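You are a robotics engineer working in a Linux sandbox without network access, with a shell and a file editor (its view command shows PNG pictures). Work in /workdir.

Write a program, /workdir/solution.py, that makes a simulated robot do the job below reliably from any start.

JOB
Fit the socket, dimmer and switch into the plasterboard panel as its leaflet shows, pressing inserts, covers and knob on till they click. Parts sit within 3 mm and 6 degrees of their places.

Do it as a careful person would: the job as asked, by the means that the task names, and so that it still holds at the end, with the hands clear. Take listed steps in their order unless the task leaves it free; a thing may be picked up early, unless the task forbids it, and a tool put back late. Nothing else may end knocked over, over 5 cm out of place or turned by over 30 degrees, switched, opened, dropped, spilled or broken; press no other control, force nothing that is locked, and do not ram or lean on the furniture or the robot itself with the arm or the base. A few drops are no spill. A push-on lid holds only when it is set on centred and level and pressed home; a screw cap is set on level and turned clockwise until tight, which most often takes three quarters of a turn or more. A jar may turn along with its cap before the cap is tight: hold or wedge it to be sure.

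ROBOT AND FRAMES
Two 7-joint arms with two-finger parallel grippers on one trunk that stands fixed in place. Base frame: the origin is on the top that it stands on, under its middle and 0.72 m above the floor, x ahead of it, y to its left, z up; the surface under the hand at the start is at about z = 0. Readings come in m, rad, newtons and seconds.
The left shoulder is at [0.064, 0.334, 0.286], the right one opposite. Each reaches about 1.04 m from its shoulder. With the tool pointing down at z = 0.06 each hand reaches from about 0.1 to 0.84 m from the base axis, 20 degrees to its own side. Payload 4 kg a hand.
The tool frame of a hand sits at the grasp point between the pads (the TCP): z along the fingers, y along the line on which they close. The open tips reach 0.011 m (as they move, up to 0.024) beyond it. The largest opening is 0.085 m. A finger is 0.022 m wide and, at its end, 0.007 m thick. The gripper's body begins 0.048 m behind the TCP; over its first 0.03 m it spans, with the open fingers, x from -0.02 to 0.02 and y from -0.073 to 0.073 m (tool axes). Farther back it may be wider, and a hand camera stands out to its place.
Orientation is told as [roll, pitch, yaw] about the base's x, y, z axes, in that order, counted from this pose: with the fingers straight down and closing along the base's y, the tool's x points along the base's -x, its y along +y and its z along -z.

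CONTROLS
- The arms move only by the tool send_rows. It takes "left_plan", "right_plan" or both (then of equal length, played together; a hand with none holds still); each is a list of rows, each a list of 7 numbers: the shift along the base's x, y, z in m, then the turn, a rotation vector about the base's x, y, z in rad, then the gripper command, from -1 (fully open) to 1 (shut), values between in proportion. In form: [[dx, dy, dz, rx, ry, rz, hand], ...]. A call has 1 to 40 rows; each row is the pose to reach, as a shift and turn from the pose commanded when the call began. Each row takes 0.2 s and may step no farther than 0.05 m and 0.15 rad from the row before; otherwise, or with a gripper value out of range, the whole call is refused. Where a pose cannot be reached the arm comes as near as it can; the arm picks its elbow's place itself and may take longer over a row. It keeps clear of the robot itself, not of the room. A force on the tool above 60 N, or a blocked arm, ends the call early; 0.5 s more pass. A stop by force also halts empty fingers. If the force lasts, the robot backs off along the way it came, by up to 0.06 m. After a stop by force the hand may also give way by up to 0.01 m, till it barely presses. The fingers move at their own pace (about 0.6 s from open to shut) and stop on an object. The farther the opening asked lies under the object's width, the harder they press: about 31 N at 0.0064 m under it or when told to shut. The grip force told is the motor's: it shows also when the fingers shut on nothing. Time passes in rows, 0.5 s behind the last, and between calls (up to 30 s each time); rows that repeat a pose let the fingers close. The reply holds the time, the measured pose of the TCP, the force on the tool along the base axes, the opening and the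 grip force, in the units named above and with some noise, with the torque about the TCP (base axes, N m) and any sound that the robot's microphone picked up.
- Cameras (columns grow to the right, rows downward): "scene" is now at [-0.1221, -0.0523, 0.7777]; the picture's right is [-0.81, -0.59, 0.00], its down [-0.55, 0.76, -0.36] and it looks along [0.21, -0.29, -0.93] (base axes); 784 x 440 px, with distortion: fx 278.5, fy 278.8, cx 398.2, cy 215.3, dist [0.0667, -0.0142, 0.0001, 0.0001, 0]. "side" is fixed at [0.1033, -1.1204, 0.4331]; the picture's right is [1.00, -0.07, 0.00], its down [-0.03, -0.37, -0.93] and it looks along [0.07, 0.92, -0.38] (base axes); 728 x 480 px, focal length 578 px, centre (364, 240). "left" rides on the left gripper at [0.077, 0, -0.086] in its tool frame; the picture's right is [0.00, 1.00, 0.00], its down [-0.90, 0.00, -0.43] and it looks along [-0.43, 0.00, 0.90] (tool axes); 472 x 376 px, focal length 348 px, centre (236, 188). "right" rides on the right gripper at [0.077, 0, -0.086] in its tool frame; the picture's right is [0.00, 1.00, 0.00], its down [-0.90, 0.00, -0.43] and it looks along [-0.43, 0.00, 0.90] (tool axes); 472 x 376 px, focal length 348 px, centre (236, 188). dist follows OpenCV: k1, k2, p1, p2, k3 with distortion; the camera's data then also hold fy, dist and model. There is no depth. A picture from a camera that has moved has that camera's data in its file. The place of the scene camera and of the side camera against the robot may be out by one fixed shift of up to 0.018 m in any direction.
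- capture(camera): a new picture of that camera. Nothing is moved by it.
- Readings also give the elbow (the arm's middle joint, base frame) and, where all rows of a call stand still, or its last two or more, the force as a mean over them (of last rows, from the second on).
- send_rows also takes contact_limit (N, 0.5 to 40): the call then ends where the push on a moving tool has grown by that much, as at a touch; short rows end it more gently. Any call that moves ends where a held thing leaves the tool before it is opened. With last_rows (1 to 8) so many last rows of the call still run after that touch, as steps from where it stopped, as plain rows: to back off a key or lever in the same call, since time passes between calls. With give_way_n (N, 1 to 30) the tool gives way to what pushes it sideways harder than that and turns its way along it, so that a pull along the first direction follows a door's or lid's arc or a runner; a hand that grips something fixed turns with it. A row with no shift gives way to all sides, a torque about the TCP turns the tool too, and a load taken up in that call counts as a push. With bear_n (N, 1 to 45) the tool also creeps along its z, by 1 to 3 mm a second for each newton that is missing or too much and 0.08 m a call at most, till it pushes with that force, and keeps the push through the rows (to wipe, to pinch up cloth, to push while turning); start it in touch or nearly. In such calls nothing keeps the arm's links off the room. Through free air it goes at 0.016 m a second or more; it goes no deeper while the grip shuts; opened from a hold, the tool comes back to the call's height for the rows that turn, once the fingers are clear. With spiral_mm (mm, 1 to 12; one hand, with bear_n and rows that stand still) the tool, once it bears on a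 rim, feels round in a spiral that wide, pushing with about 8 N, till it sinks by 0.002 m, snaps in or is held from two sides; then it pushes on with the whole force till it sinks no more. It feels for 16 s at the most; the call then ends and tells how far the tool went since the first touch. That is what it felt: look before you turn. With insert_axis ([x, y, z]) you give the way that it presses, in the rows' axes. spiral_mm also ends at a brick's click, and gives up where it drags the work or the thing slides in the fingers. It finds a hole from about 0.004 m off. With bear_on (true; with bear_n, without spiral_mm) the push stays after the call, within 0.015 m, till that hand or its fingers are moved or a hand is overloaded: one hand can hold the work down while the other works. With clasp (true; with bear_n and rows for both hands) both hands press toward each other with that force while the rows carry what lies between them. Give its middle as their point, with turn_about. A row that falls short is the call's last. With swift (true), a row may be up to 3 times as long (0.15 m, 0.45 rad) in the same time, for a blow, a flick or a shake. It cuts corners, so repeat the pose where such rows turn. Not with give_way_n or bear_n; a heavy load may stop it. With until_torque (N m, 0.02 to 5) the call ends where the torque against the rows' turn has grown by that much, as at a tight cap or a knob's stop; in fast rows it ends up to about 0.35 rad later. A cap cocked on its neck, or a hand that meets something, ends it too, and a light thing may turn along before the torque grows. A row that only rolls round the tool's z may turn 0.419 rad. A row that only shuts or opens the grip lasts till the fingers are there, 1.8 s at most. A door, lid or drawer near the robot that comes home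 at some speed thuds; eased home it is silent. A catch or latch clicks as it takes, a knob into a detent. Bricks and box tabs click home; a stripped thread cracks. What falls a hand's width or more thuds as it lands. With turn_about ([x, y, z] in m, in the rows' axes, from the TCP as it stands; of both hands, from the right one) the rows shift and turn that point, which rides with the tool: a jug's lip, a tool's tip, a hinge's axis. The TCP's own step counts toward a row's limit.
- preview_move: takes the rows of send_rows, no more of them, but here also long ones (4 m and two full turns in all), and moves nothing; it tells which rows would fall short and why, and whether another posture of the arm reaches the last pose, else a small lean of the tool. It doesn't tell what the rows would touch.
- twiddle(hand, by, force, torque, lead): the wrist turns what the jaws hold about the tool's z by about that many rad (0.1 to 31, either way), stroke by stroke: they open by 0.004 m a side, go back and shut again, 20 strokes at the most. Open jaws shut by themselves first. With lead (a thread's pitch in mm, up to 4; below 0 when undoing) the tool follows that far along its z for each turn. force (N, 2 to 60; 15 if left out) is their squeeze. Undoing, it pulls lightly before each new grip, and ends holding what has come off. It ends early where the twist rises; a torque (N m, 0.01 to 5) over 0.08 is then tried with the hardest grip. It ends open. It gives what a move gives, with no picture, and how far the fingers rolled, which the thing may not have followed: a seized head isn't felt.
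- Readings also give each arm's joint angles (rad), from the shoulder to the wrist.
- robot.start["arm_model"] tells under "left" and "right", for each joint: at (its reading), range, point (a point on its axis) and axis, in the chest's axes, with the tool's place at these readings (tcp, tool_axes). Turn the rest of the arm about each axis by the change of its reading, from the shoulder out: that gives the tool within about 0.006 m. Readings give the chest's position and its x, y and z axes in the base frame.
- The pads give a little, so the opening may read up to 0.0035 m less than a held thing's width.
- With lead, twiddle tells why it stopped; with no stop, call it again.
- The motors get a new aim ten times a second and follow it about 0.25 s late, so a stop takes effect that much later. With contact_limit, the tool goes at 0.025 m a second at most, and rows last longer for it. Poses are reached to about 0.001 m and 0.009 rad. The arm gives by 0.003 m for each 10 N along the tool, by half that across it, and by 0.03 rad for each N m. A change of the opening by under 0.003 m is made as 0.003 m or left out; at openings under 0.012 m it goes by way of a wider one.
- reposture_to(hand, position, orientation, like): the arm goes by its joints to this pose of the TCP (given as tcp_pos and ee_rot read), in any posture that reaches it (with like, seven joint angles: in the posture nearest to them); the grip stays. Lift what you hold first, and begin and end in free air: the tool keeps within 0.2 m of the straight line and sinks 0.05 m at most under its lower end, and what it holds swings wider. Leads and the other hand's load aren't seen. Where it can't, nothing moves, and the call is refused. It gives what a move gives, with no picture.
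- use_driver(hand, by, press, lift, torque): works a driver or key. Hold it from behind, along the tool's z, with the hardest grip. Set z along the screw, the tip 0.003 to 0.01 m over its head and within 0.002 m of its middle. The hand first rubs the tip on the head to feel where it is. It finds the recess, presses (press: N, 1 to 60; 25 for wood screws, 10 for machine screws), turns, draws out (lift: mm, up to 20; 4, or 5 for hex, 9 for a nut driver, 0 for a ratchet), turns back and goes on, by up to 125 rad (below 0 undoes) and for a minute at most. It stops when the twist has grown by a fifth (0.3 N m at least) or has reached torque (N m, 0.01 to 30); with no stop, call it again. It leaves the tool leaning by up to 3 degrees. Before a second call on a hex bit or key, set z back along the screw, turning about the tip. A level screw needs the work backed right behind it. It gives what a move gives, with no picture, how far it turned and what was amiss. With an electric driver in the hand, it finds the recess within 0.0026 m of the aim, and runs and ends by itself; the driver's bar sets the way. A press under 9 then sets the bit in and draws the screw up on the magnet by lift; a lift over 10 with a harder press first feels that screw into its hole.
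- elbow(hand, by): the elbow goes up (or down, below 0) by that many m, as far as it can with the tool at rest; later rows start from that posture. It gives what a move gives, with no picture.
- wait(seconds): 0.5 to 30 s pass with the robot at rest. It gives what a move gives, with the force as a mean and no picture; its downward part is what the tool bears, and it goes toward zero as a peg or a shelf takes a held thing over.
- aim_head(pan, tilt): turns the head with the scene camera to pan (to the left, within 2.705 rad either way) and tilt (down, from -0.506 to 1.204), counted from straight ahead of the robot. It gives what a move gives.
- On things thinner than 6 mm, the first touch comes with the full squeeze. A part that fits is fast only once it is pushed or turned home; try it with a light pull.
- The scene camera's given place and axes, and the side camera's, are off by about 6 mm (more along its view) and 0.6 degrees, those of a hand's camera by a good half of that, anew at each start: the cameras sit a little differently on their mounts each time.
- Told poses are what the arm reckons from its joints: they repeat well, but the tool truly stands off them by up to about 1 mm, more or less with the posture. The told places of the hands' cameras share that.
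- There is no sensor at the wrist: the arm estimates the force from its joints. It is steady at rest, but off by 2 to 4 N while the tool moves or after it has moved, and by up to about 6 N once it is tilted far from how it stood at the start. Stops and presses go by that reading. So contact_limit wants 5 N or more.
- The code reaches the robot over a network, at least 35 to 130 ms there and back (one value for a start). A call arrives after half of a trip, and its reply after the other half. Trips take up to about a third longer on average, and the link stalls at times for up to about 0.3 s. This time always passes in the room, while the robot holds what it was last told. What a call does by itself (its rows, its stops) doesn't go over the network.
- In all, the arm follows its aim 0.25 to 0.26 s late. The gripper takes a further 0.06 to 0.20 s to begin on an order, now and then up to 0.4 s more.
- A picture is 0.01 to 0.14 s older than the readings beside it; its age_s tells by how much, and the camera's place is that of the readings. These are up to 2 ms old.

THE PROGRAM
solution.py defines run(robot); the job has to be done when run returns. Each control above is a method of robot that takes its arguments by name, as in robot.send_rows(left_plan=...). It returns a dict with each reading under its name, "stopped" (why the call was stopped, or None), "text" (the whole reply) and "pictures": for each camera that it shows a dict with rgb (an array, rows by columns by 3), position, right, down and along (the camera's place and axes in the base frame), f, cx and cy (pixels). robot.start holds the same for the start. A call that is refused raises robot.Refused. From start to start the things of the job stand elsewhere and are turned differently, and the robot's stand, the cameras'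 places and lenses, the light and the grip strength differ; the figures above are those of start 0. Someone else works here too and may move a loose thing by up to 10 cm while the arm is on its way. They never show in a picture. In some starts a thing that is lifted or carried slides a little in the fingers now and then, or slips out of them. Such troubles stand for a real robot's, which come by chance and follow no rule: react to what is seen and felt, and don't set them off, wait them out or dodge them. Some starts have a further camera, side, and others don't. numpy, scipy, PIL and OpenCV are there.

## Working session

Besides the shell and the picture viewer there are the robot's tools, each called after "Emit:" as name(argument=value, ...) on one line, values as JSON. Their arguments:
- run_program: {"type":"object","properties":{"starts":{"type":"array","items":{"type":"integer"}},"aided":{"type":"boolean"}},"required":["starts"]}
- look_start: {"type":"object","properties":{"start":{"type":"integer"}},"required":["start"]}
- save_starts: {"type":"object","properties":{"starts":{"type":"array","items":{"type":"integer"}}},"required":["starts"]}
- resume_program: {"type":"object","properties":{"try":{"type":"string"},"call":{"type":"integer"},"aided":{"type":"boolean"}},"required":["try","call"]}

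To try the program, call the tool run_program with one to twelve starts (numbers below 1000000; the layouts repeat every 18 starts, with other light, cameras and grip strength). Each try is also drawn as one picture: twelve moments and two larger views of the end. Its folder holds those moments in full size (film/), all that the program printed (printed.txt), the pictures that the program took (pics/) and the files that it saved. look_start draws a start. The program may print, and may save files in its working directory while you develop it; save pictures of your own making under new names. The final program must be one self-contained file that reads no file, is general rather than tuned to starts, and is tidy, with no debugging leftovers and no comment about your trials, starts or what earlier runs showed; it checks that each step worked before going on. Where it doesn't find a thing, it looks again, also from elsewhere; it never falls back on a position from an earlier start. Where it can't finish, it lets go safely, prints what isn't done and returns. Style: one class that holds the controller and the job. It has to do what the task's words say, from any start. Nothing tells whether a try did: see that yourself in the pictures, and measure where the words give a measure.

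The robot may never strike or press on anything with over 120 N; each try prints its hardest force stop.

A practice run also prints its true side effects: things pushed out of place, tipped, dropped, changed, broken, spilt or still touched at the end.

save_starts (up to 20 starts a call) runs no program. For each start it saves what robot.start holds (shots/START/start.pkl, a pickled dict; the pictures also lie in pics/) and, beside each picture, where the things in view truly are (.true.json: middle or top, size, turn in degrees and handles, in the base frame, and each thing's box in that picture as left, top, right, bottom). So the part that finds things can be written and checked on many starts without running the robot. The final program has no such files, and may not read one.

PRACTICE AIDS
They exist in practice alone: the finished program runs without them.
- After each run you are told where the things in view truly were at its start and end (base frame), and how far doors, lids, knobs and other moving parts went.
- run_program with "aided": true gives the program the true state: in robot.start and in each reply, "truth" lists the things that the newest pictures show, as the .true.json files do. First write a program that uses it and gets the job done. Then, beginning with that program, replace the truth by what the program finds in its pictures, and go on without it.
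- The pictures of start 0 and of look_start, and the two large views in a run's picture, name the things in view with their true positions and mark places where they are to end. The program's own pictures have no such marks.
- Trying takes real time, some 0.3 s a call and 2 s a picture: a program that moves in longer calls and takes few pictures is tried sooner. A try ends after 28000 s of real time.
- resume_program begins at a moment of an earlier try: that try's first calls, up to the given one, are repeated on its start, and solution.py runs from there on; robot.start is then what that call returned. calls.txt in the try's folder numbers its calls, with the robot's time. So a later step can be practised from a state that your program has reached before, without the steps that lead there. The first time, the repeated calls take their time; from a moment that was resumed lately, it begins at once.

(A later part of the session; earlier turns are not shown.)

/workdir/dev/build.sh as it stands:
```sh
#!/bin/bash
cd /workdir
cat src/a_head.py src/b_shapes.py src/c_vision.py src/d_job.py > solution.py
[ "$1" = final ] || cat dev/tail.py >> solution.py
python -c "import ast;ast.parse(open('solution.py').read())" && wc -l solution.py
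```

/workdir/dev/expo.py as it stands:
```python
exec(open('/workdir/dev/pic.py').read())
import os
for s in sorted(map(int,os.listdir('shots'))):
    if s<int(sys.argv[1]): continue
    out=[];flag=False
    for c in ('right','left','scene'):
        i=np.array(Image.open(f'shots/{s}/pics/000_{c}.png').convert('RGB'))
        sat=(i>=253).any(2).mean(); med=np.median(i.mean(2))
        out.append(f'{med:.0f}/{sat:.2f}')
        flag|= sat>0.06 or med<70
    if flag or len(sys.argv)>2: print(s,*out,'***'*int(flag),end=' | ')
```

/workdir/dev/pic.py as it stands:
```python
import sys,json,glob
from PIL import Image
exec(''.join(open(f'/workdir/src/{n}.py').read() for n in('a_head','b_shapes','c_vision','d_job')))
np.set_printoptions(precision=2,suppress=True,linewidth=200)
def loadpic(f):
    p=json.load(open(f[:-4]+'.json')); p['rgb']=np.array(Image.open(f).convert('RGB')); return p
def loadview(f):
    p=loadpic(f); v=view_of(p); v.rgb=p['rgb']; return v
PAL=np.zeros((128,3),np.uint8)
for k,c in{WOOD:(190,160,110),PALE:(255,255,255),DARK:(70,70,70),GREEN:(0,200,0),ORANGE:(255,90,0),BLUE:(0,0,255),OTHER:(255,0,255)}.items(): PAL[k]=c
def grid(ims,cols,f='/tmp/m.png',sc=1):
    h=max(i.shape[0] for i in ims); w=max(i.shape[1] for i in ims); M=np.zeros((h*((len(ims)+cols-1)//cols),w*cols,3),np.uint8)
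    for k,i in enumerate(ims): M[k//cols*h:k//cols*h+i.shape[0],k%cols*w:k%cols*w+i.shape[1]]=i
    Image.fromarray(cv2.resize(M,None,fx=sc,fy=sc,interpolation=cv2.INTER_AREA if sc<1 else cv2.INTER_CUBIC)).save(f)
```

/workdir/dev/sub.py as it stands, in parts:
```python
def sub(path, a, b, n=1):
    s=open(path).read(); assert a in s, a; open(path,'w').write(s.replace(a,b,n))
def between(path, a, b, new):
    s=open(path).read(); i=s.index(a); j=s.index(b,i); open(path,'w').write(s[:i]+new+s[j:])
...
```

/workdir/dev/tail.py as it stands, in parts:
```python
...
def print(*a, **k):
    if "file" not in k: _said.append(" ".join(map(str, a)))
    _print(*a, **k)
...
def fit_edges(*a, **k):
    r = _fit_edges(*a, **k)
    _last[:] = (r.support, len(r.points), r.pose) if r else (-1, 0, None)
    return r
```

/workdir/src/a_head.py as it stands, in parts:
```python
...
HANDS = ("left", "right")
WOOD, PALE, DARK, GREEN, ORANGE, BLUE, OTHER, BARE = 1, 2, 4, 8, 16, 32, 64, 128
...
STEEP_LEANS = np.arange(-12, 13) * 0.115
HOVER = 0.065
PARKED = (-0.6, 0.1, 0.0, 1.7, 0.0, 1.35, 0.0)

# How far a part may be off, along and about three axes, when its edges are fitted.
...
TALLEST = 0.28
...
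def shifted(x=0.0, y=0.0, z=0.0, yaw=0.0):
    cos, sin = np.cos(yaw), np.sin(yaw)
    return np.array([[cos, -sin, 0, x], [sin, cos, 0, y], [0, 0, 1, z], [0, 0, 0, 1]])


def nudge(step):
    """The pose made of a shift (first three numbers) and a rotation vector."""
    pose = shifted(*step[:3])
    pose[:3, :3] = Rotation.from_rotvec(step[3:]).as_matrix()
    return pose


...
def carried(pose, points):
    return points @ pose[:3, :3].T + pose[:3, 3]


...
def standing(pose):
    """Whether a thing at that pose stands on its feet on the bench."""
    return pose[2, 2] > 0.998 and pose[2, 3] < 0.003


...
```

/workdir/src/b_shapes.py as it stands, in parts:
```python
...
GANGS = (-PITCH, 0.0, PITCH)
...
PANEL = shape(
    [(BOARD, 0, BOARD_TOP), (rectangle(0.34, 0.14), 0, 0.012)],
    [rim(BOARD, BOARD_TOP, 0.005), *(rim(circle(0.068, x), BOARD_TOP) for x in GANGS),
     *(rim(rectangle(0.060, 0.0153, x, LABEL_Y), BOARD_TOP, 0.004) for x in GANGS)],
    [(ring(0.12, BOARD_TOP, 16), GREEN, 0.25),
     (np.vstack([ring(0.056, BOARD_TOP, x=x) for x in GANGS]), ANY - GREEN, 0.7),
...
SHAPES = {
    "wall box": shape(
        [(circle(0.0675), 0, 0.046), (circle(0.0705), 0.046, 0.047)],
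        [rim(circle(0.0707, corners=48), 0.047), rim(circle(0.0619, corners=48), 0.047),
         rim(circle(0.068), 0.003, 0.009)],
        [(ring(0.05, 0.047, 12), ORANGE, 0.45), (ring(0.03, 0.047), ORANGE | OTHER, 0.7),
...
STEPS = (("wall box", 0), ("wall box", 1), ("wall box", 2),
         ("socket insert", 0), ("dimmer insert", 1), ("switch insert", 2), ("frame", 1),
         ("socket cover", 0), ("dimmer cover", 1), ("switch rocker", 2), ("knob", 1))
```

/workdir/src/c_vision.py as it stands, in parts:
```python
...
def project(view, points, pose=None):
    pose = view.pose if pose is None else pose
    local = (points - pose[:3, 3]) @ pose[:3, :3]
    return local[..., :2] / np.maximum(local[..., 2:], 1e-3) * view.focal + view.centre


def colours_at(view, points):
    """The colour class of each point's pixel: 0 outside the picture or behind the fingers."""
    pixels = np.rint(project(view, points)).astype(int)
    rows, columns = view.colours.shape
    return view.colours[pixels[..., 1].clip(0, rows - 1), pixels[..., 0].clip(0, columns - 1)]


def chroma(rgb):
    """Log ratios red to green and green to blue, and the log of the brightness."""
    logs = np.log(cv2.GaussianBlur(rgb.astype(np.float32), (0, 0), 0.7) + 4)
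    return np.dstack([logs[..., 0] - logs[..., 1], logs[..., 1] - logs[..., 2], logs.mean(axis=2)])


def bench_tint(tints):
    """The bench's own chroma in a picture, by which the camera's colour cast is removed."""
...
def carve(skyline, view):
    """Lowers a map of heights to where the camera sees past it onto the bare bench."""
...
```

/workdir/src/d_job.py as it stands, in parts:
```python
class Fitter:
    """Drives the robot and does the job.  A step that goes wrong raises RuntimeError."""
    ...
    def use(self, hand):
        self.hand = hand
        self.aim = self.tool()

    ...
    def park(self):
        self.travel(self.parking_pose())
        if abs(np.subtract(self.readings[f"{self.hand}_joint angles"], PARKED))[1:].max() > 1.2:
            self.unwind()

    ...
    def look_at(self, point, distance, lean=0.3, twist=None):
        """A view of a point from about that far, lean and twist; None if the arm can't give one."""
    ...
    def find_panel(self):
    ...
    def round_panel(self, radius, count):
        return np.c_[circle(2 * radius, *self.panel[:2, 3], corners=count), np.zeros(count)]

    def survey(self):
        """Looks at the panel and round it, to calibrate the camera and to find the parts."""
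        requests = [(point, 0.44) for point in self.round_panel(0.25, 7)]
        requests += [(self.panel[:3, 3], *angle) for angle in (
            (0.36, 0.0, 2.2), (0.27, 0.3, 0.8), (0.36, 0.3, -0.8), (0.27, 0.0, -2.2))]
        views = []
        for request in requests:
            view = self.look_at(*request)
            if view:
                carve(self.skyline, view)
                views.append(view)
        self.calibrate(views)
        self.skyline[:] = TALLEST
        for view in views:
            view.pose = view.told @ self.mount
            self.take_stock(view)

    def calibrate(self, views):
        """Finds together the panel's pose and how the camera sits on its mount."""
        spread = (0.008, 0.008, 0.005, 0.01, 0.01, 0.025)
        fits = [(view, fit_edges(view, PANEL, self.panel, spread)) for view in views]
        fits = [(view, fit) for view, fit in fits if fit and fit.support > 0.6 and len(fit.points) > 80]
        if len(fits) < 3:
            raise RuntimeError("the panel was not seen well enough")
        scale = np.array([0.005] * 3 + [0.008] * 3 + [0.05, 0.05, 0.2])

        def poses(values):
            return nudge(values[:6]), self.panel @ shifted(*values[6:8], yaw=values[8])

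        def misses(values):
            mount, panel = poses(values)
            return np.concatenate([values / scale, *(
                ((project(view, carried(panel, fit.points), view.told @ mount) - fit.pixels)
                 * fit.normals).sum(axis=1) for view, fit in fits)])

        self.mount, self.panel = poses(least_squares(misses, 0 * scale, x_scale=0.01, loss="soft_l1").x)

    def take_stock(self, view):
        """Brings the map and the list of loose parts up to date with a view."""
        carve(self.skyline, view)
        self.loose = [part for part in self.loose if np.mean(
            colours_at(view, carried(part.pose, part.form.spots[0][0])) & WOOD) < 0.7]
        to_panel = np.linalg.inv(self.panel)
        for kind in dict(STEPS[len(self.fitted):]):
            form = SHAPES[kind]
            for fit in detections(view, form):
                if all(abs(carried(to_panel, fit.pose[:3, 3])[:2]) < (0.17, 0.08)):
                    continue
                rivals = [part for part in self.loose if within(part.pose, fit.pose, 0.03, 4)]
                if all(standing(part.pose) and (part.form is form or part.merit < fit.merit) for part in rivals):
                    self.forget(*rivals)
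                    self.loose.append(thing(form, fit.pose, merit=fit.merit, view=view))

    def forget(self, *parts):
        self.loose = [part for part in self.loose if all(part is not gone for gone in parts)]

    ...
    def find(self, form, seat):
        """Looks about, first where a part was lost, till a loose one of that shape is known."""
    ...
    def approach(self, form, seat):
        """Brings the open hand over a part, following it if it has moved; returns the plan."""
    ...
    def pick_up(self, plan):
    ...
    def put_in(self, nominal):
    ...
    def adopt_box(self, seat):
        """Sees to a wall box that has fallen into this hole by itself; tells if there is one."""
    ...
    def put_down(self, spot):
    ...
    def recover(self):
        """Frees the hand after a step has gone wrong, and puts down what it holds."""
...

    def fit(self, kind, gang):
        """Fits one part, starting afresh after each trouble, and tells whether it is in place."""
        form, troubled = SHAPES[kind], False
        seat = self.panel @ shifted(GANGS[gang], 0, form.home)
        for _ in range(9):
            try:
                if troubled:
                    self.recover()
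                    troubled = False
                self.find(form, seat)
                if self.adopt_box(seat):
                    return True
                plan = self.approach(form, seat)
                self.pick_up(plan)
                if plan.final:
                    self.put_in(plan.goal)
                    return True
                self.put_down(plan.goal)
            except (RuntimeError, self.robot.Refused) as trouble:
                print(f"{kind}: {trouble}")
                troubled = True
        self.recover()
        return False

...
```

```bash
cd /workdir; python dev/expo.py 1000; echo; python - <<'E'
exec(open('dev/pic.py').read())
import os
R={c:[] for c in('right','left','scene')}
for s in sorted(map(int,os.listdir('shots'))):
    for c in R:
        rgb=np.array(Image.open(f'shots/{s}/pics/000_{c}.png').convert('RGB'))
        t=bench_tint(chroma(rgb)); R[c].append((s,*t))
for c in R:
    a=np.array(R[c]); L=np.exp(a[:,3])-4
    print(c,len(a),'light pct',np.percentile(L,[0,5,25,50,75,95,99,100]).round(), 'top',[(int(s),round(l)) for s,l in sorted(zip(a[:,0],L),key=lambda x:-x[1])[:6]], 'low',[(int(s),round(l)) for s,l in sorted(zip(a[:,0],L),key=lambda x:x[1])[:3]])
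    print('  rg',np.percentile(a[:,1],[0,5,50,95,100]).round(3),' gb',np.percentile(a[:,2],[0,5,50,95,100]).round(3))
E
```

```text
1000 173/0.07 137/0.00 130/0.00 *** | 1019 163/0.01 198/0.30 129/0.00 *** | 1024 126/0.00 187/0.19 123/0.00 *** | 1033 123/0.00 155/0.06 140/0.03 *** | 1038 130/0.01 138/0.00 151/0.06 *** | 1042 154/0.00 164/0.03 156/0.08 *** | 1047 147/0.00 174/0.07 141/0.04 *** | 1049 146/0.00 161/0.07 129/0.00 *** | 1051 132/0.01 162/0.14 122/0.00 *** | 
right 118 light pct [ 74. 128. 141. 151. 159. 172. 182. 183.] top [(1006, 183), (102, 182), (27, 180), (1000, 179), (33, 176), (61, 172)] low [(48, 74), (1005, 106), (17, 122)]
  rg [0.06 0.12 0.15 0.19 0.21]  gb [0.18 0.21 0.27 0.31 0.32]
left 118 light pct [103. 124. 135. 143. 152. 172. 189. 191.] top [(1019, 191), (15, 189), (54, 184), (1024, 182), (1047, 180), (6, 179)] low [(8, 103), (34, 113), (1059, 117)]
  rg [0.11 0.14 0.17 0.22 0.26]  gb [0.25 0.27 0.31 0.34 0.37]
scene 118 light pct [121. 133. 143. 149. 156. 169. 175. 177.] top [(1042, 177), (1052, 175), (24, 174), (30, 173), (20, 170), (1047, 170)] low [(1057, 121), (1050, 129), (32, 129)]
  rg [0.07 0.13 0.17 0.21 0.24]  gb [0.17 0.25 0.29 0.34 0.36]
```

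```bash
cd /workdir; grep -n "SEARCH\|RECOVER\|plan socket cover\|measure\|==" runs/038_start46/log.txt | sed -n '/socket cover/,$p' | cut -c1-230 | head -50; cat dev/drops.py; cat dev/mkresume.py
```

```text
156:== start ('socket cover', 0)
157:  plan socket cover [226.1  72.2   0. ] 71.7 cost 1.87 turn 180 lean 0.48 ('RELAY', '[402.1 -85.8   0. ] 71.7')
159:  plan socket cover [224.7  72.8  -0.1] 71.7 cost 1.57 turn 180 lean 0.48 ('RELAY', '[402.1 -85.8   0. ] 71.7')
160:  measure True [ 0.  -0.4 -0.3] [ 0.  0. -1.] sup 0.95
161:  measure True [ 0.   0.2 -0.2] [-0. -0.  3.] sup 0.86
163:  plan socket cover [402.1 -85.8   0. ] 71.7 cost 0.10 turn 180 lean 0.00 final
165:  plan socket cover [401.8 -85.3  -0.2] 71.5 cost -0.20 turn 180 lean 0.00 final
166:  measure True [-0.2  0.1 -0.2] [ 0. -0. -1.] sup 0.93
167:  measure True [ 0.  -0.2 -0.2] [ 0. -0. -1.] sup 0.84
170:  RECOVER #328 pic 70  w 0.0851 [ 361.7 -124.   107.5] -103.1 sup 0.84 ['socket cover: dropped on purpose']
180:  SEARCH socket cover [384.1 -27.7   7. ] #335-350 [('[383.4 -27.7  14.3] -1.5', 'tilt 3.14')] merits [(492, 3.1), (492, 3.1), (492, 3.1), (488, 3.1)]
181:  plan socket cover [383.4 -27.7  14.3] -1.5 cost 2.03 turn -90 lean -0.69 ('RELAY', '[ 231.8 -558.4   27.4] 149.0')
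183:  measure True [-0.4 -0.3 -0.7] [-6.  4.  5.] sup 0.99
184:  plan socket cover [382.9 -28.1  13.6] -1.2 cost 1.73 turn -90 lean -0.69 ('RELAY', '[ 231.8 -558.4   27.4] 149.2')
185:  measure True [0.1 0.7 0. ] [2. 1. 3.] sup 0.89
186:  measure True [-0.1  0.3 -0.2] [-0. -3.  2.] sup 0.85
196:  SEARCH socket cover [ 223.8 -566.4    7. ] #369-382 [('[ 230.2 -560.1   25.8] 44.1', 'tilt 1.57')] merits [(237, 1.6), (225, 1.6), (221, 1.6), (190, 1.6)]
197:  plan socket cover [ 230.2 -560.1   25.8] 44.1 cost 0.52 turn -0 lean 1.15 ('RELAY', '[ 468.9 -400.     8.1] -135.9')
211:  SEARCH socket cover [ 228.1 -574.5    7. ] #405-420 [('[ 230.8 -560.2   25.6] 43.8', 'tilt 1.57')] merits [(219, 1.6), (203, 1.6), (199, 1.6), (199, 1.6)]
212:  plan socket cover [ 230.8 -560.2   25.6] 43.8 cost 0.52 turn -0 lean 1.15 ('RELAY', '[ 468.9 -400.     8.1] -136.2')
226:  SEARCH socket cover [ 228.1 -574.5    7. ] #442-457 [('[ 231.  -560.1   25.2] 43.8', 'tilt 1.57')] merits [(187, 1.6), (187, 1.6), (183, 1.6), (179, 1.6)]
227:  plan socket cover [ 231.  -560.1   25.2] 43.8 cost 0.52 turn -0 lean 1.15 ('RELAY', '[ 468.9 -400.     8.1] -136.2')
240:  SEARCH socket cover [ 228.1 -574.5    7. ] #480-494 [('[ 230.4 -559.9   25.3] 43.9', 'tilt 1.57')] merits [(255, 1.6), (243, 1.6), (239, 1.6), (239, 1.6)]
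241:  plan socket cover [ 230.4 -559.9   25.3] 43.9 cost 0.52 turn -0 lean 1.15 ('RELAY', '[ 468.9 -400.     8.1] -136.1')
255:  SEARCH socket cover [ 228.1 -574.5    7. ] #517-532 [('[ 231.  -559.8   25.3] -136.2', 'tilt 1.57')] merits [(207, 1.6), (207, 1.6), (199, 1.6), (199, 1.6)]
256:  plan socket cover [ 231.  -559.8   25.3] -136.2 cost 0.52 turn 180 lean 1.15 ('RELAY', '[ 468.9 -400.     8.1] 43.8')
269:  SEARCH socket cover [ 228.1 -574.5    7. ] #555-569 [('[ 230.5 -560.2   25.1] -136.1', 'tilt 1.57')] merits [(183, 1.6), (175, 1.6), (171, 1.6), (167, 1.6)]
270:  plan socket cover [ 230.5 -560.2   25.1] -136.1 cost 0.52 turn 180 lean 1.15 ('RELAY', '[ 468.9 -400.     8.1] 43.9')
284:  SEARCH socket cover [ 228.1 -574.5    7. ] #591-606 [('[ 230.9 -560.    25.5] 43.8', 'tilt 1.57')] merits [(171, 1.6), (170, 1.6), (163, 1.6), (159, 1.6)]
285:  plan socket cover [ 230.9 -560.    25.5] 43.8 cost 0.52 turn -0 lean 1.15 ('RELAY', '[ 468.9 -400.     8.1] -136.2')
287:  RECOVER #609 pic 150  w 0.0851 [ 194.  -595.3  102.6] 43.8 sup 0.74 ['socket cover: it was not where it had been seen']
300:  SEARCH socket cover [ 228.1 -574.5    7. ] #631-645 [('[ 230.2 -560.1   25.7] 43.9', 'tilt 1.57')] merits [(231, 1.6), (219, 1.6), (219, 1.6), (215, 1.6)]
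301:  plan socket cover [ 230.2 -560.1   25.7] 43.9 cost 0.52 turn -0 lean 1.15 ('RELAY', '[ 468.9 -400.     8.1] -136.1')
314:  SEARCH socket cover [ 228.1 -574.5    7. ] #668-682 [('[ 230.3 -560.2   26.1] -136.1', 'tilt 1.57')] merits [(239, 1.6), (211, 1.6), (199, 1.6), (199, 1.6)]
315:  plan socket cover [ 230.3 -560.2   26.1] -136.1 cost 0.52 turn 180 lean 1.15 ('RELAY', '[ 468.9 -400.     8.1] 43.9')
329:  SEARCH socket cover [ 228.1 -574.5    7. ] #705-720 [('[ 230.7 -560.1   25.6] -136.1', 'tilt 1.57')] merits [(195, 1.6), (195, 1.6), (183, 1.6), (179, 1.6)]
330:  plan socket cover [ 230.7 -560.1   25.6] -136.1 cost 0.52 turn 180 lean 1.15 ('RELAY', '[ 468.9 -400.     8.1] 43.9')
344:  SEARCH socket cover [ 228.1 -574.5    7. ] #742-757 [('[ 230.7 -560.2   26.4] -136.2', 'tilt 1.57')] merits [(163, 1.6), (155, 1.6), (151, 1.6), (147, 1.6)]
345:  plan socket cover [ 230.7 -560.2   26.4] -136.2 cost 0.52 turn 180 lean 1.15 ('RELAY', '[ 468.9 -400.     8.1] 43.8')
359:  SEARCH socket cover [ 228.1 -574.5    7. ] #779-794 [('[ 231.  -560.2   25.3] 43.8', 'tilt 1.57')] merits [(191, 1.6), (191, 1.6), (187, 1.6), (187, 1.6)]
360:  plan socket cover [ 231.  -560.2   25.3] 43.8 cost 0.52 turn -0 lean 1.15 ('RELAY', '[ 468.9 -400.     8.1] -136.2')
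373:  SEARCH socket cover [ 228.1 -574.5    7. ] #816-830 [('[ 230.5 -560.1   26. ] 43.8', 'tilt 1.57')] merits [(167, 1.6), (167, 1.6), (167, 1.6), (163, 1.6)]
374:  plan socket cover [ 230.5 -560.1   26. ] 43.8 cost 0.52 turn -0 lean 1.15 ('RELAY', '[ 468.9 -400.     8.1] -136.2')
388:  SEARCH socket cover [ 228.1 -574.5    7. ] #852-867 [('[ 231.1 -559.8   25.5] -136.2', 'tilt 1.57')] merits [(179, 1.6), (179, 1.6), (179, 1.6), (179, 1.6)]
389:  plan socket cover [ 231.1 -559.8   25.5] -136.2 cost 0.52 turn 180 lean 1.15 ('RELAY', '[ 468.9 -400.     8.1] 43.8')
391:  RECOVER #870 pic 227  w 0.0851 [ 193.6 -594.2  103.5] 43.5 sup 0.74 ['socket cover: it was not where it had been seen']
404:  SEARCH socket cover [ 228.1 -574.5    7. ] #892-906 [('[ 230.1 -560.    25.6] 44.0', 'tilt 1.57')] merits [(234, 1.6), (230, 1.6), (226, 1.6), (226, 1.6)]
405:  plan socket cover [ 230.1 -560.    25.6] 44.0 cost 0.52 turn -0 lean 1.15 ('RELAY', '[ 468.9 -400.     8.1] -136.0')
418:  SEARCH socket cover [ 228.1 -574.5    7. ] #928-942 [('[ 230.3 -560.    25.4] -136.1', 'tilt 1.57')] merits [(234, 1.6), (222, 1.6), (222, 1.6), (214, 1.6)]
419:  plan socket cover [ 230.3 -560.    25.4] -136.1 cost 0.52 turn 180 lean 1.15 ('RELAY', '[ 468.9 -400.     8.1] 43.9')

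_sight = Fitter.sight
_dropped = set()
def _drop(s, seat):
    n = len(s.fitted)
    if n in _dropped or n not in DROPS:
        return _sight(s, seat)
    _dropped.add(n)
    rng = np.random.default_rng(int(abs(s.panel[0, 3]) * 1e5) + n)
    path = s.route(s.aim, raised(seat, s.held.form.entry + 0.018) @ np.linalg.inv(s.held.pose))
    path = [p for p in path if p[2, 3] > 0.09] or path
    far = [np.linalg.norm(p[:2, 3] - s.aim[:2, 3]) for p in path]
    pose = path[int(np.argmin(np.abs(np.array(far) - rng.uniform(*SHARE) * far[-1])))]
    maps = s.maps()
    options = [pose @ nudge([0, 0, 0, 0, t, 0]) for t in rng.permutation(np.arange(-9, 10) * 0.1) if abs(t) >= TILT] + [pose]
    pose = next((p for p in options if s.effort(p, maps, 0.085) < 1 and s.feasible([p])), pose)
    s.travel(pose)
    L("  DROP", _name(s.held.form), _mm(s.tool() @ s.held.pose), "tilt %.2f" % np.arccos(np.clip((s.tool() @ s.held.pose)[2, 2], -1, 1)))
    s.held, s.lost = None, s.aim
    s.set_gap(FULL_OPENING)
    raise RuntimeError("dropped on purpose")
Fitter.sight = _drop
import sys,pickle,base64
run,snippet=sys.argv[1],open(sys.argv[2]).read()
src=''.join(open(f'/workdir/src/{n}.py').read() for n in('a_head','b_shapes','c_vision','d_job'))+open('/workdir/dev/tail.py').read()
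st=pickle.load(open(f'/workdir/runs/{run}/state.pkl','rb'))
import zlib
blob=base64.b64encode(zlib.compress(pickle.dumps(st))).decode()
src+=f'''
import base64, zlib
def resumed(robot, n):
    st = pickle.loads(zlib.decompress(base64.b64decode("{blob}")))
    s = Fitter.__new__(Fitter)
    s.robot, s.readings = robot, dict(robot.start)
    s.held = s.lost = None; s.gap = FULL_OPENING; s.sounds = ""; s.failed_grasps = []; s._top = 0
    s.__dict__.update(st); s.skyline = st["skyline"].astype(np.float32)
    s.loose = [thing(SHAPES[k], p, merit=2, view=None) for k, p in st["loose"] if k in dict(STEPS[n:])]
    s.fitted = [thing(SHAPES[k], s.panel @ shifted(GANGS[g], 0, SHAPES[k].home)) for k, g in STEPS[:n]]
    s.use(s.hand)
    return s
'''+snippet
open('/workdir/solution.py','w').write(src)
```

```bash
cd /workdir; cat runs/038_start47/printed.txt | head -20; grep -v "travel" runs/038_start47/log.txt | sed -n '/DROP/,$p' | cut -c1-210 | head -90
```

```text
socket cover: dropped on purpose
socket cover: it slipped out of the fingers
socket cover: it slipped out of the fingers
socket cover: it slipped out of the fingers
Not fitted: socket cover, dimmer cover, switch rocker, knob
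  DROP socket cover [ 401.8 -107.9   85.4] 71.0 tilt 0.70
  RECOVER #294 pic 61  w 0.0847 [ 386.1 -102.3  105.3] 160.8 sup 0.91 ['socket cover: dropped on purpose']
  SEARCH socket cover [ 471.5 -133.5    7. ] #301-314 [('[ 470.8 -133.6   14. ] -19.4', 'tilt 3.13')] merits [(556, 3.1), (556, 3.1), (556, 3.1), (552, 3.1)]
  plan socket cover [ 470.8 -133.6   14. ] -19.4 cost 3.32 turn -0 lean -0.23 ('RELAY', '[ 347.4 -546.7   14. ] -154.4')
  measure True [-0.7  0.6  0.3] [2. 8. 1.] sup 0.90
  plan socket cover [ 470.  -133.    14.3] -19.3 cost 3.03 turn -0 lean -0.23 ('RELAY', '[ 347.4 -546.7   14. ] -154.3')
  measure True [-0.3 -0.1 -0. ] [ 3. -6.  0.] sup 0.79
  measure True [ 0.3 -0.  -0.3] [-4.  2. -2.] sup 0.78
   #331 t=562 {} z=54.9 tip=28.6 F [1.0, -0.9, -0.5] w 0.0 the held thing left the tool; the comman 
  RECOVER #331 pic 69  w 0.0 [ 351.4 -545.    54.9] -154.2 sup 0.78 ['socket cover: it slipped out of the fingers']
  SEARCH socket cover [ 349.7 -545.9    7. ] #338-351 [('[ 349.8 -546.3   14.1] -66.3', 'tilt 3.13')] merits [(532, 3.1), (532, 3.1), (532, 3.1), (532, 3.1)]
  plan socket cover [ 349.8 -546.3   14.1] -66.3 cost 1.85 turn 90 lean 0.69 ('RELAY', '[ 407.  -215.3   27.4] 174.1')
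  measure True [0.1 0.3 0.1] [-2. -0. -1.] sup 1.00
  plan socket cover [ 349.9 -546.    14.2] -66.4 cost 1.55 turn 90 lean 0.69 ('RELAY', '[ 407.  -215.3   27.4] 174.0')
  measure True [-0.3  0.1 -0.1] [-2.  1. -1.] sup 0.84
  measure True [0.1 0.2 0. ] [-1.  4.  0.] sup 0.86
   #365 t=640 {} z=170.5 tip=144.7 F [1.8, -1.8, -2.8] w 0.0 the held thing left the tool; the comman thud
  RECOVER #365 pic 77  w 0.0 [187.2   1.9 170.5] -48.8 sup 0.86 ['socket cover: it slipped out of the fingers']
  UNWIND [-1.7  0.4 -1.4  1.7  0.4  1.4 -0.4]
  SEARCH socket cover [214.6  -2.8   7. ] #372-386 [('[214.   -3.   14.4] -146.9', 'tilt 3.13')] merits [(538, 3.1), (517, 3.1), (517, 3.1), (517, 3.1)]
  plan socket cover [214.   -3.   14.4] -146.9 cost 2.74 turn -0 lean 0.00 ('RELAY', '[410.8 -20.6  14. ] -101.9')
  measure True [ 0.1 -0.  -0.9] [-4.  8. -1.] sup 0.92
  plan socket cover [214.1  -3.   13.6] -147.0 cost 2.53 turn -0 lean 0.00 ('RELAY', '[410.8 -20.6  14. ] -102.0')
  measure True [-0.4  0.  -0.4] [-11.  11.   3.] sup 0.86
  measure True [-0.1  0.3  0. ] [-3.  1.  3.] sup 0.85
   #402 t=737 {'contact_limit': 7} z=22.2 tip=2.2 F [0.6, -1.0, 1.3] w 0.0548 the force on the tool changed by as much 
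  UNWIND [-1.6  0.2 -1.2  1.7  0.2  1.4 -0.3]
  SEARCH socket cover [412.2 -21.2   7. ] #408-422 [('[411.5 -21.3  14.5] -102.2', 'tilt 3.13')] merits [(574, 3.1), (570, 3.1), (551, 3.1), (551, 3.1)]
  plan socket cover [411.5 -21.3  14.5] -102.2 cost 1.73 turn -0 lean 0.92 ('RELAY', '[335.  -52.2  27.4] 167.8')
  measure True [-0.7 -0.8 -0.5] [ 8. -1. -0.] sup 0.95
  plan socket cover [410.8 -22.1  14. ] -102.2 cost 1.43 turn -0 lean 0.92 ('RELAY', '[335.  -52.2  27.4] 167.8')
  measure True [ 0.2  0.8 -0.3] [-1. -4.  3.] sup 0.86
  measure True [-0.2 -0.2  0.4] [-10.   5.  -2.] sup 0.86
  UNWIND [ 0.6  0.2  1.4  1.7 -0.2  1.4  0.3]
  UNWIND [-1.6  0.3 -1.3  1.7  0.3  1.4 -0.3]
  SEARCH socket cover [327.  -52.2   7. ] #444-458 [('[335.6 -51.7  25.8] 167.7', 'tilt 1.58')] merits [(275, 1.6), (275, 1.6), (275, 1.6), (271, 1.6)]
  plan socket cover [335.6 -51.7  25.8] 167.7 cost 0.49 turn -0 lean -1.04 ('RELAY', '[260.8 -40.4   8.1] -147.3')
  measure True [ 0.2 -0.3 -0.3] [-11.   9.   3.] sup 0.93
  plan socket cover [335.8 -52.   25.5] 167.9 cost 0.18 turn -0 lean -1.04 ('RELAY', '[260.8 -40.4   8.1] -147.1')
  measure True [-1.3 -0.7  1.1] [ 9. 33. -1.] sup 0.96
  measure True [1.1 0.2 2.5] [ -5. -30.   0.] sup 0.82
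   #476 t=946 {'contact_limit': 7} z=38.6 tip=16.4 F [2.1, 0.1, 1.2] w 0.0548 the force on the tool changed by as much 
  UNWIND [-1.6  0.3 -1.3  1.7  0.3  1.4 -0.3]
  SEARCH socket cover [260.4 -41.6   7. ] #483-496 [('[259.8 -41.6  -0.5] 33.3', 'tilt 0.01')] merits [(408, 0.0), (408, 0.0), (404, 0.0), (404, 0.0)]
  plan socket cover [259.8 -41.6  -0.5] 33.3 cost 0.08 turn 180 lean 0.00 final
  plan socket cover [259.5 -41.6  -0.2] 33.3 cost -0.22 turn 180 lean 0.00 final
  measure True [ 0.1  0.3 -0.1] [-0.  0.  4.] sup 0.90
  measure True [ 0.2 -0.1 -0.1] [-0.  1. -2.] sup 0.85
  held  [ 1.9 -0.2 -2.8] [ -0. -19.  -2.] sup 0.85 top 0.11
   #515 t=1032 {} z=115.0 tip=90.5 F [1.0, -2.6, -0.6] w 0.0 the held thing left the tool; the comman 
  RECOVER #515 pic 110  w 0.0 [ 396.1 -131.2  115. ] 179.7 sup 0.85 ['socket cover: it slipped out of the fingers']
  UNWIND [-1.7  0.4 -1.5  1.7  0.4  1.4 -0.5]
  SEARCH socket cover [434.9 -88.1   7. ] #522-536 [('[434.2 -87.7  14.3] -8.0', 'tilt 3.14')] merits [(563, 3.1), (559, 3.1), (559, 3.1), (559, 3.1)]
  plan socket cover [434.2 -87.7  14.3] -8.0 cost 1.74 turn 90 lean 0.92 ('RELAY', '[335.  -52.2  27.4] 97.5')
  measure True [-0.3 -0.7 -0.2] [0. 1. 1.] sup 0.99
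  plan socket cover [433.9 -88.4  14.1] -7.9 cost 1.44 turn 90 lean 0.92 ('RELAY', '[335.  -52.2  27.4] 97.5')
  measure True [-0.1  0.1 -0.5] [10. -2.  1.] sup 0.92
  measure True [-0.1  0.1  0.5] [-18.   0.  -1.] sup 0.90
   #552 t=1140 {'contact_limit': 7} z=44.1 tip=21.6 F [1.9, -0.9, 1.3] w 0.0551 the force on the tool changed by as much 
  RECOVER #554 pic 118  w 0.0629 [383.3 -59.4  95.7] 172.2 sup 0.90 ['socket cover: it slipped out of the fingers']
== ('socket cover', 0) False t=1152 #557
```

```bash
cd /workdir; cp -r src /tmp/src_bak_0600; cat dev/sub.py; python - <<'E'
exec(open('dev/sub.py').read())
sub(D,'''        self.loose = [part for part in self.loose if np.mean(
            colours_at(view, carried(part.pose, part.form.spots[0][0])) & WOOD) < 0.7]
''','''        for part in self.loose:
            colours = colours_at(view, carried(part.pose, part.form.spots[0][0]))
            if standing(part.pose) and np.mean(colours & WOOD) >= 0.7:
                self.forget(part)
''')
between(D,'''    def survey(self):''','''    def take_stock''','''    def survey(self):
        """Calibrates the camera and finds the parts round the panel; tells if the views allow it."""
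        requests = [(point, 0.44) for point in self.round_panel(0.25, 7)]
        requests += [(self.panel[:3, 3], *angle) for angle in (
            (0.36, 0.0, 2.2), (0.27, 0.3, 0.8), (0.36, 0.3, -0.8), (0.27, 0.0, -2.2))]
        views = []
        for request in requests:
            view = self.look_at(*request)
            if view:
                carve(self.skyline, view)
                views.append(view)
        self.skyline[:] = TALLEST
        if not self.calibrate(views):
            return False
        for view in views:
            view.pose = view.told @ self.mount
            self.take_stock(view)
        return True

    def calibrate(self, views):
        """Finds the panel's pose and how the camera sits on its mount; tells if it could."""
        spread = (0.008, 0.008, 0.005, 0.01, 0.01, 0.025)
        fits = [(view, fit_edges(view, PANEL, self.panel, spread)) for view in views]
        fits = [(view, fit) for view, fit in fits
                if fit and fit.support > 0.6 and len(fit.points) > 80]
        if len(fits) < 3:
            return False
        scale = np.array([0.005] * 3 + [0.008] * 3 + [0.05, 0.05, 0.2])

        def poses(values):
            return nudge(values[:6]), self.panel @ shifted(*values[6:8], yaw=values[8])

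        def misses(values):
            mount, panel = poses(values)
            return np.concatenate([values / scale, *(
                ((project(view, carried(panel, fit.points), view.told @ mount) - fit.pixels)
                 * fit.normals).sum(axis=1) for view, fit in fits)])

        best = least_squares(misses, 0 * scale, x_scale=0.01, loss="soft_l1")
        self.mount, self.panel = poses(best.x)
        return True

''')
s=open(D).read()
i=s.index('    def fit(self, kind, gang):')
s=s[:i]+'''    def prepare(self):
        """Finds the panel, and takes the nearest hand whose camera shows it well."""
        for hand in HANDS:
            self.use(hand)
            self.park()
        self.find_panel()
        middle = self.panel[:3, 3]
        for hand in sorted(HANDS, key=lambda hand: np.linalg.norm(self.shoulders[hand] - middle)):
            self.use(hand)
            if self.survey():
                return
            self.park()
        raise LookupError("the panel was not seen well enough")

    def fit(self, kind, gang):
        """Fits one part, starting afresh after each trouble."""
        form, troubled = SHAPES[kind], False
        seat = self.panel @ shifted(GANGS[gang], 0, form.home)
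        for _ in range(ATTEMPTS):
            try:
                if troubled:
                    self.recover()
                    troubled = False
                self.find(form, seat)
                if self.adopt_box(seat):
                    return
                plan = self.approach(form, seat)
                self.pick_up(plan)
                if plan.final:
                    self.put_in(plan.goal)
                    return
                self.put_down(plan.goal)
            except (RuntimeError, self.robot.Refused) as trouble:
                print(f"{kind}: {trouble}")
                troubled = True
        raise RuntimeError(f"{kind}: given up")

    def assemble(self):
        self.prepare()
        for step in STEPS:
            self.fit(*step)

    def work(self):
        for stage in (self.assemble, self.recover):
            try:
                stage()
            except (RuntimeError, LookupError, self.robot.Refused) as trouble:
                print(trouble)
        if len(self.fitted) < len(STEPS):
            print("Not fitted:", ", ".join(kind for kind, _ in STEPS[len(self.fitted):]))


def run(robot):
    Fitter(robot).work()
'''
open(D,'w').write(s)
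sub(A,'HOVER = 0.065\n','HOVER = 0.065\nATTEMPTS = 20\n')
E
dev/build.sh; cat dev/brief.sh
```

```text
def sub(path, a, b, n=1):
    s=open(path).read(); assert a in s, a; open(path,'w').write(s.replace(a,b,n))
def between(path, a, b, new):
    s=open(path).read(); i=s.index(a); j=s.index(b,i); open(path,'w').write(s[:i]+new+s[j:])
A,B,C,D,T='src/a_head.py','src/b_shapes.py','src/c_vision.py','src/d_job.py','dev/tail.py'
1549 solution.py
#!/bin/bash
for d in /workdir/runs/$1_start*; do echo "-- $(basename $d)"; grep -h "RECOVER\|SEARCH\|UNWIND\|SHORT\|WIGGLE\|pop\|RELAY.*cost -\|spiral" $d/log.txt | sed 's/RuntimeError: //; s/the force on.*much//' | cut -c1-150 | head -${2:-8}; done
```

```bash
cd /workdir; for f in src/*.py; do awk -v f=$(basename $f) 'length>100{print f":"NR": "$0}' $f; done | cut -c1-175; python -m pyflakes --version; python -m black --version; python -m pycodestyle --version
```

```text
a_head.py:27: LEANS = (0.0, *(side * lean for lean in (0.07, 0.14, 0.21, 0.28, 0.35, 0.48, 0.6) for side in (-1, 1)))
a_head.py:173:               (rectangle(0.1, 0.09, x=-0.01), -0.16, -0.075), (rectangle(0.04, x=0.08), -0.12, -0.078),
a_head.py:211:     return np.rint((points[..., :2] - MAP_CORNER) / CELL).astype(int).clip(0, np.array(MAP_SIZE) - 1)
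b_shapes.py:25:     defaults = {"under": np.empty((0, 6)), "marks": None, "fronts": handling.get("grips"), "regrips": (), "lying": np.pi / 2, "repeat": period,
b_shapes.py:33:     return [SimpleNamespace(width=width, frame=shifted(*place, height) @ side, turn=turn, seats=seats)
b_shapes.py:44:         [(rectangle(0.036), 0, 0.002), (body, 0.002, 0.02), (circle(0.054), 0.02, 0.028), (plate, 0.028, 0.0289), (boss, 0.0289, top), *extra],
b_shapes.py:102:          (ring(0.065, 0.047, 16), ORANGE | OTHER, 0.7), (ring(0.061, 0.003, 16), ORANGE | OTHER, 0.7),
b_shapes.py:106:         repeat=np.pi / 2, home=0.0103, entry=0.046, mouth=0.046, inside=0.043, floor=BOARD_TOP, clicks=False),
b_shapes.py:129:         np.pi, grips=[*grips(0.081, 0.003, SQUARE[::2], [(x, 0) for x in (0, -0.02, 0.02, -0.036, 0.036)]),
c_vision.py:46:     rough = cv2.morphologyEx(cv2.GaussianBlur(light, (0, 0), 1), cv2.MORPH_GRADIENT, np.ones((5, 5)))
c_vision.py:47:     plain = (-0.6 < pallor) & (pallor < 0.25) & (abs(green) < 0.05) & (light > -0.55) & (rough < 0.16)
c_vision.py:181:         misses = offsets[best] + (before - after) / np.minimum(before - 2 * middle + after, -1e-6) / 8
c_vision.py:243:     return np.any([heights[spot[..., 0], spot[..., 1]] > level + 0.003 for spot, level in spots], axis=0)
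c_vision.py:276:     return [pose @ flip @ shifted(yaw=turn) @ lift for _, pose in field for flip in (np.eye(4), DOWN)
c_vision.py:281:     """A thing fitted to the edges in several views; its merit is how many more were found than not."""
d_job.py:39:         """The wrist's radius, bearing and rise from the shoulder; the tool's twist, lean and roll."""
d_job.py:46:         wrist = self.shoulders[self.hand] + (radius * np.cos(bearing), radius * np.sin(bearing), rise)
d_job.py:79:             if self.held and ("left the tool" in str(stopped) or not self.gripping(self.held.hold.grip)):
d_job.py:100:         """Goes to a pose nearby, then corrects the yaw and the place of a point in the tool frame."""
d_job.py:105:             if np.linalg.norm(miss[:2]) < 0.00025 and abs(miss[2]) < 0.0006 and abs(miss[5]) < 0.006:
d_job.py:156:         return [*self.leg(ends[0], tops[0]), *(crossing or self.leg(*tops)), *self.leg(tops[1], ends[1]), goal]
d_job.py:172:         return "every row is in reach" in self.call(self.robot.preview_move, **self.rows(some))["text"]
d_job.py:178:         """From high up, goes by the joints to the parking pose, with the elbow up and the wrist plain."""
d_job.py:207:             cost = self.strain(pose) + 2 * abs(tilt - lean) + weight * abs(self.polar(pose)[3] - twist)
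d_job.py:243:         """Calibrates the camera and finds the parts round the panel; tells if the views allow it."""
d_job.py:298:                 if all(standing(part.pose) and (part.form is form or part.merit < fit.merit) for part in rivals):
d_job.py:310:         """A map of heights, widened by the margin: known things by their shape, others as carved."""
d_job.py:326:         """Takes stock from a view, but returns the poses of new parts of that shape instead of listing them."""
d_job.py:330:                if part.form is form and not any(within(part.pose, old.pose, 0.02, 4) for old in before)]
d_job.py:335:         """Looks at a point from four sides for a part that may lie anyhow; lists it if it is there."""
d_job.py:344:         fits = [fit_views(views, form, pose, screens) for pose in guesses + silhouettes(views, form, point)]
d_job.py:345:         fits = [fit for fit in fits if fit.merit > 25 and resting(form, fit.pose)[2, 3] < fit.pose[2, 3] + 0.003]
d_job.py:347:             self.loose.append(thing(form, max(fits, key=lambda fit: fit.merit).pose, merit=2, view=None))
d_job.py:397:         """A fit of the part in the fingers, with the spread along and about the jaws' level axes."""
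d_job.py:412:                                  guide.form.edges[:, 3:] @ guide.pose[:3, :3].T] for guide in guides])
d_job.py:414:                         (0.0007, 0.0007, 0.0002, 0.001, 0.001, 0.004), seat, [*self.assembly(), part])
d_job.py:424:         strain = self.strain(tool) + max(self.strain(raised(tool, HOVER)), self.strain(backed(tool, HOVER)))
d_job.py:437:         """Poses on the bare bench, within reach and near the panel, where a part can be put down."""
d_job.py:455:             return np.array([self.effort(pose @ hold.grasp, maps, hold.grip.width + play) for hold in ways])
d_job.py:457:         prices = np.array([1.5 * abs(hold.lean) + 10 * np.hypot(*hold.grip.frame[:2, 3]) for hold in ways])
d_job.py:459:         taking = efforts(part.pose, 0.018) + prices + [self.habit(part.pose @ hold.grasp) for hold in ways]
d_job.py:471:         return [SimpleNamespace(cost=cost, part=part, hold=hold, goal=goal, final=number < len(turns))
d_job.py:472:                 for number, goal in enumerate(goals) for hold, cost in zip(ways, taking + leaving[number])]
d_job.py:477:         ways = holds([grip for grip in (*form.fronts, *form.backs) if grip.turn in (0, np.pi)], STEEP_LEANS)
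d_job.py:481:             return np.array([self.effort(tool, maps, ways[0].grip.width + 0.018) + 0.3 * tool[2, 0] ** 2
d_job.py:485:         rests = [resting(form, nudge([0, 0, 0, 0, tilt, 0])) for tilt in (0, -0.3, 0.3, side, np.pi)]
d_job.py:490:         table = np.array([efforts(goal) + 5 * (1 - goal[2, 2]) * (goal[2, 2] > 0.9) for goal in goals])
d_job.py:494:             leaving = table + np.where(upright, 0, 1 + (table + leaving.min(axis=0)).min(axis=1, keepdims=True))
d_job.py:500:                     yield SimpleNamespace(cost=taking + self.habit(part.pose @ hold.grasp) + costs[best], part=part,
d_job.py:504:         """The best plan for any loose part of that shape; one that lies on the panel comes first."""
d_job.py:507:                  for plan in (self.plans(part, seat) if part.pose[2, 2] > 0.98 else self.rightings(part))
d_job.py:564:             return self.effort(pose, maps, self.held.hold.grip.width) + (clutter[tuple(cells(behind))] > 0.005)
d_job.py:566:         spots = [point - self.panel[:3, 3] for radius in (0.12, 0.18, 0.24) for point in self.round_panel(radius, 12)]
d_job.py:587:         guides = [part for part in self.fitted if part.form is SHAPES.get(form.guide)] or self.assembly()
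d_job.py:708:         sunk = [part for part in self.loose if part.form is WALL_BOX and within(part.pose, seat, 0.012, 4)]
python3.13: No module named pyflakes
python3.13: No module named black
python3.13: No module named pycodestyle
```

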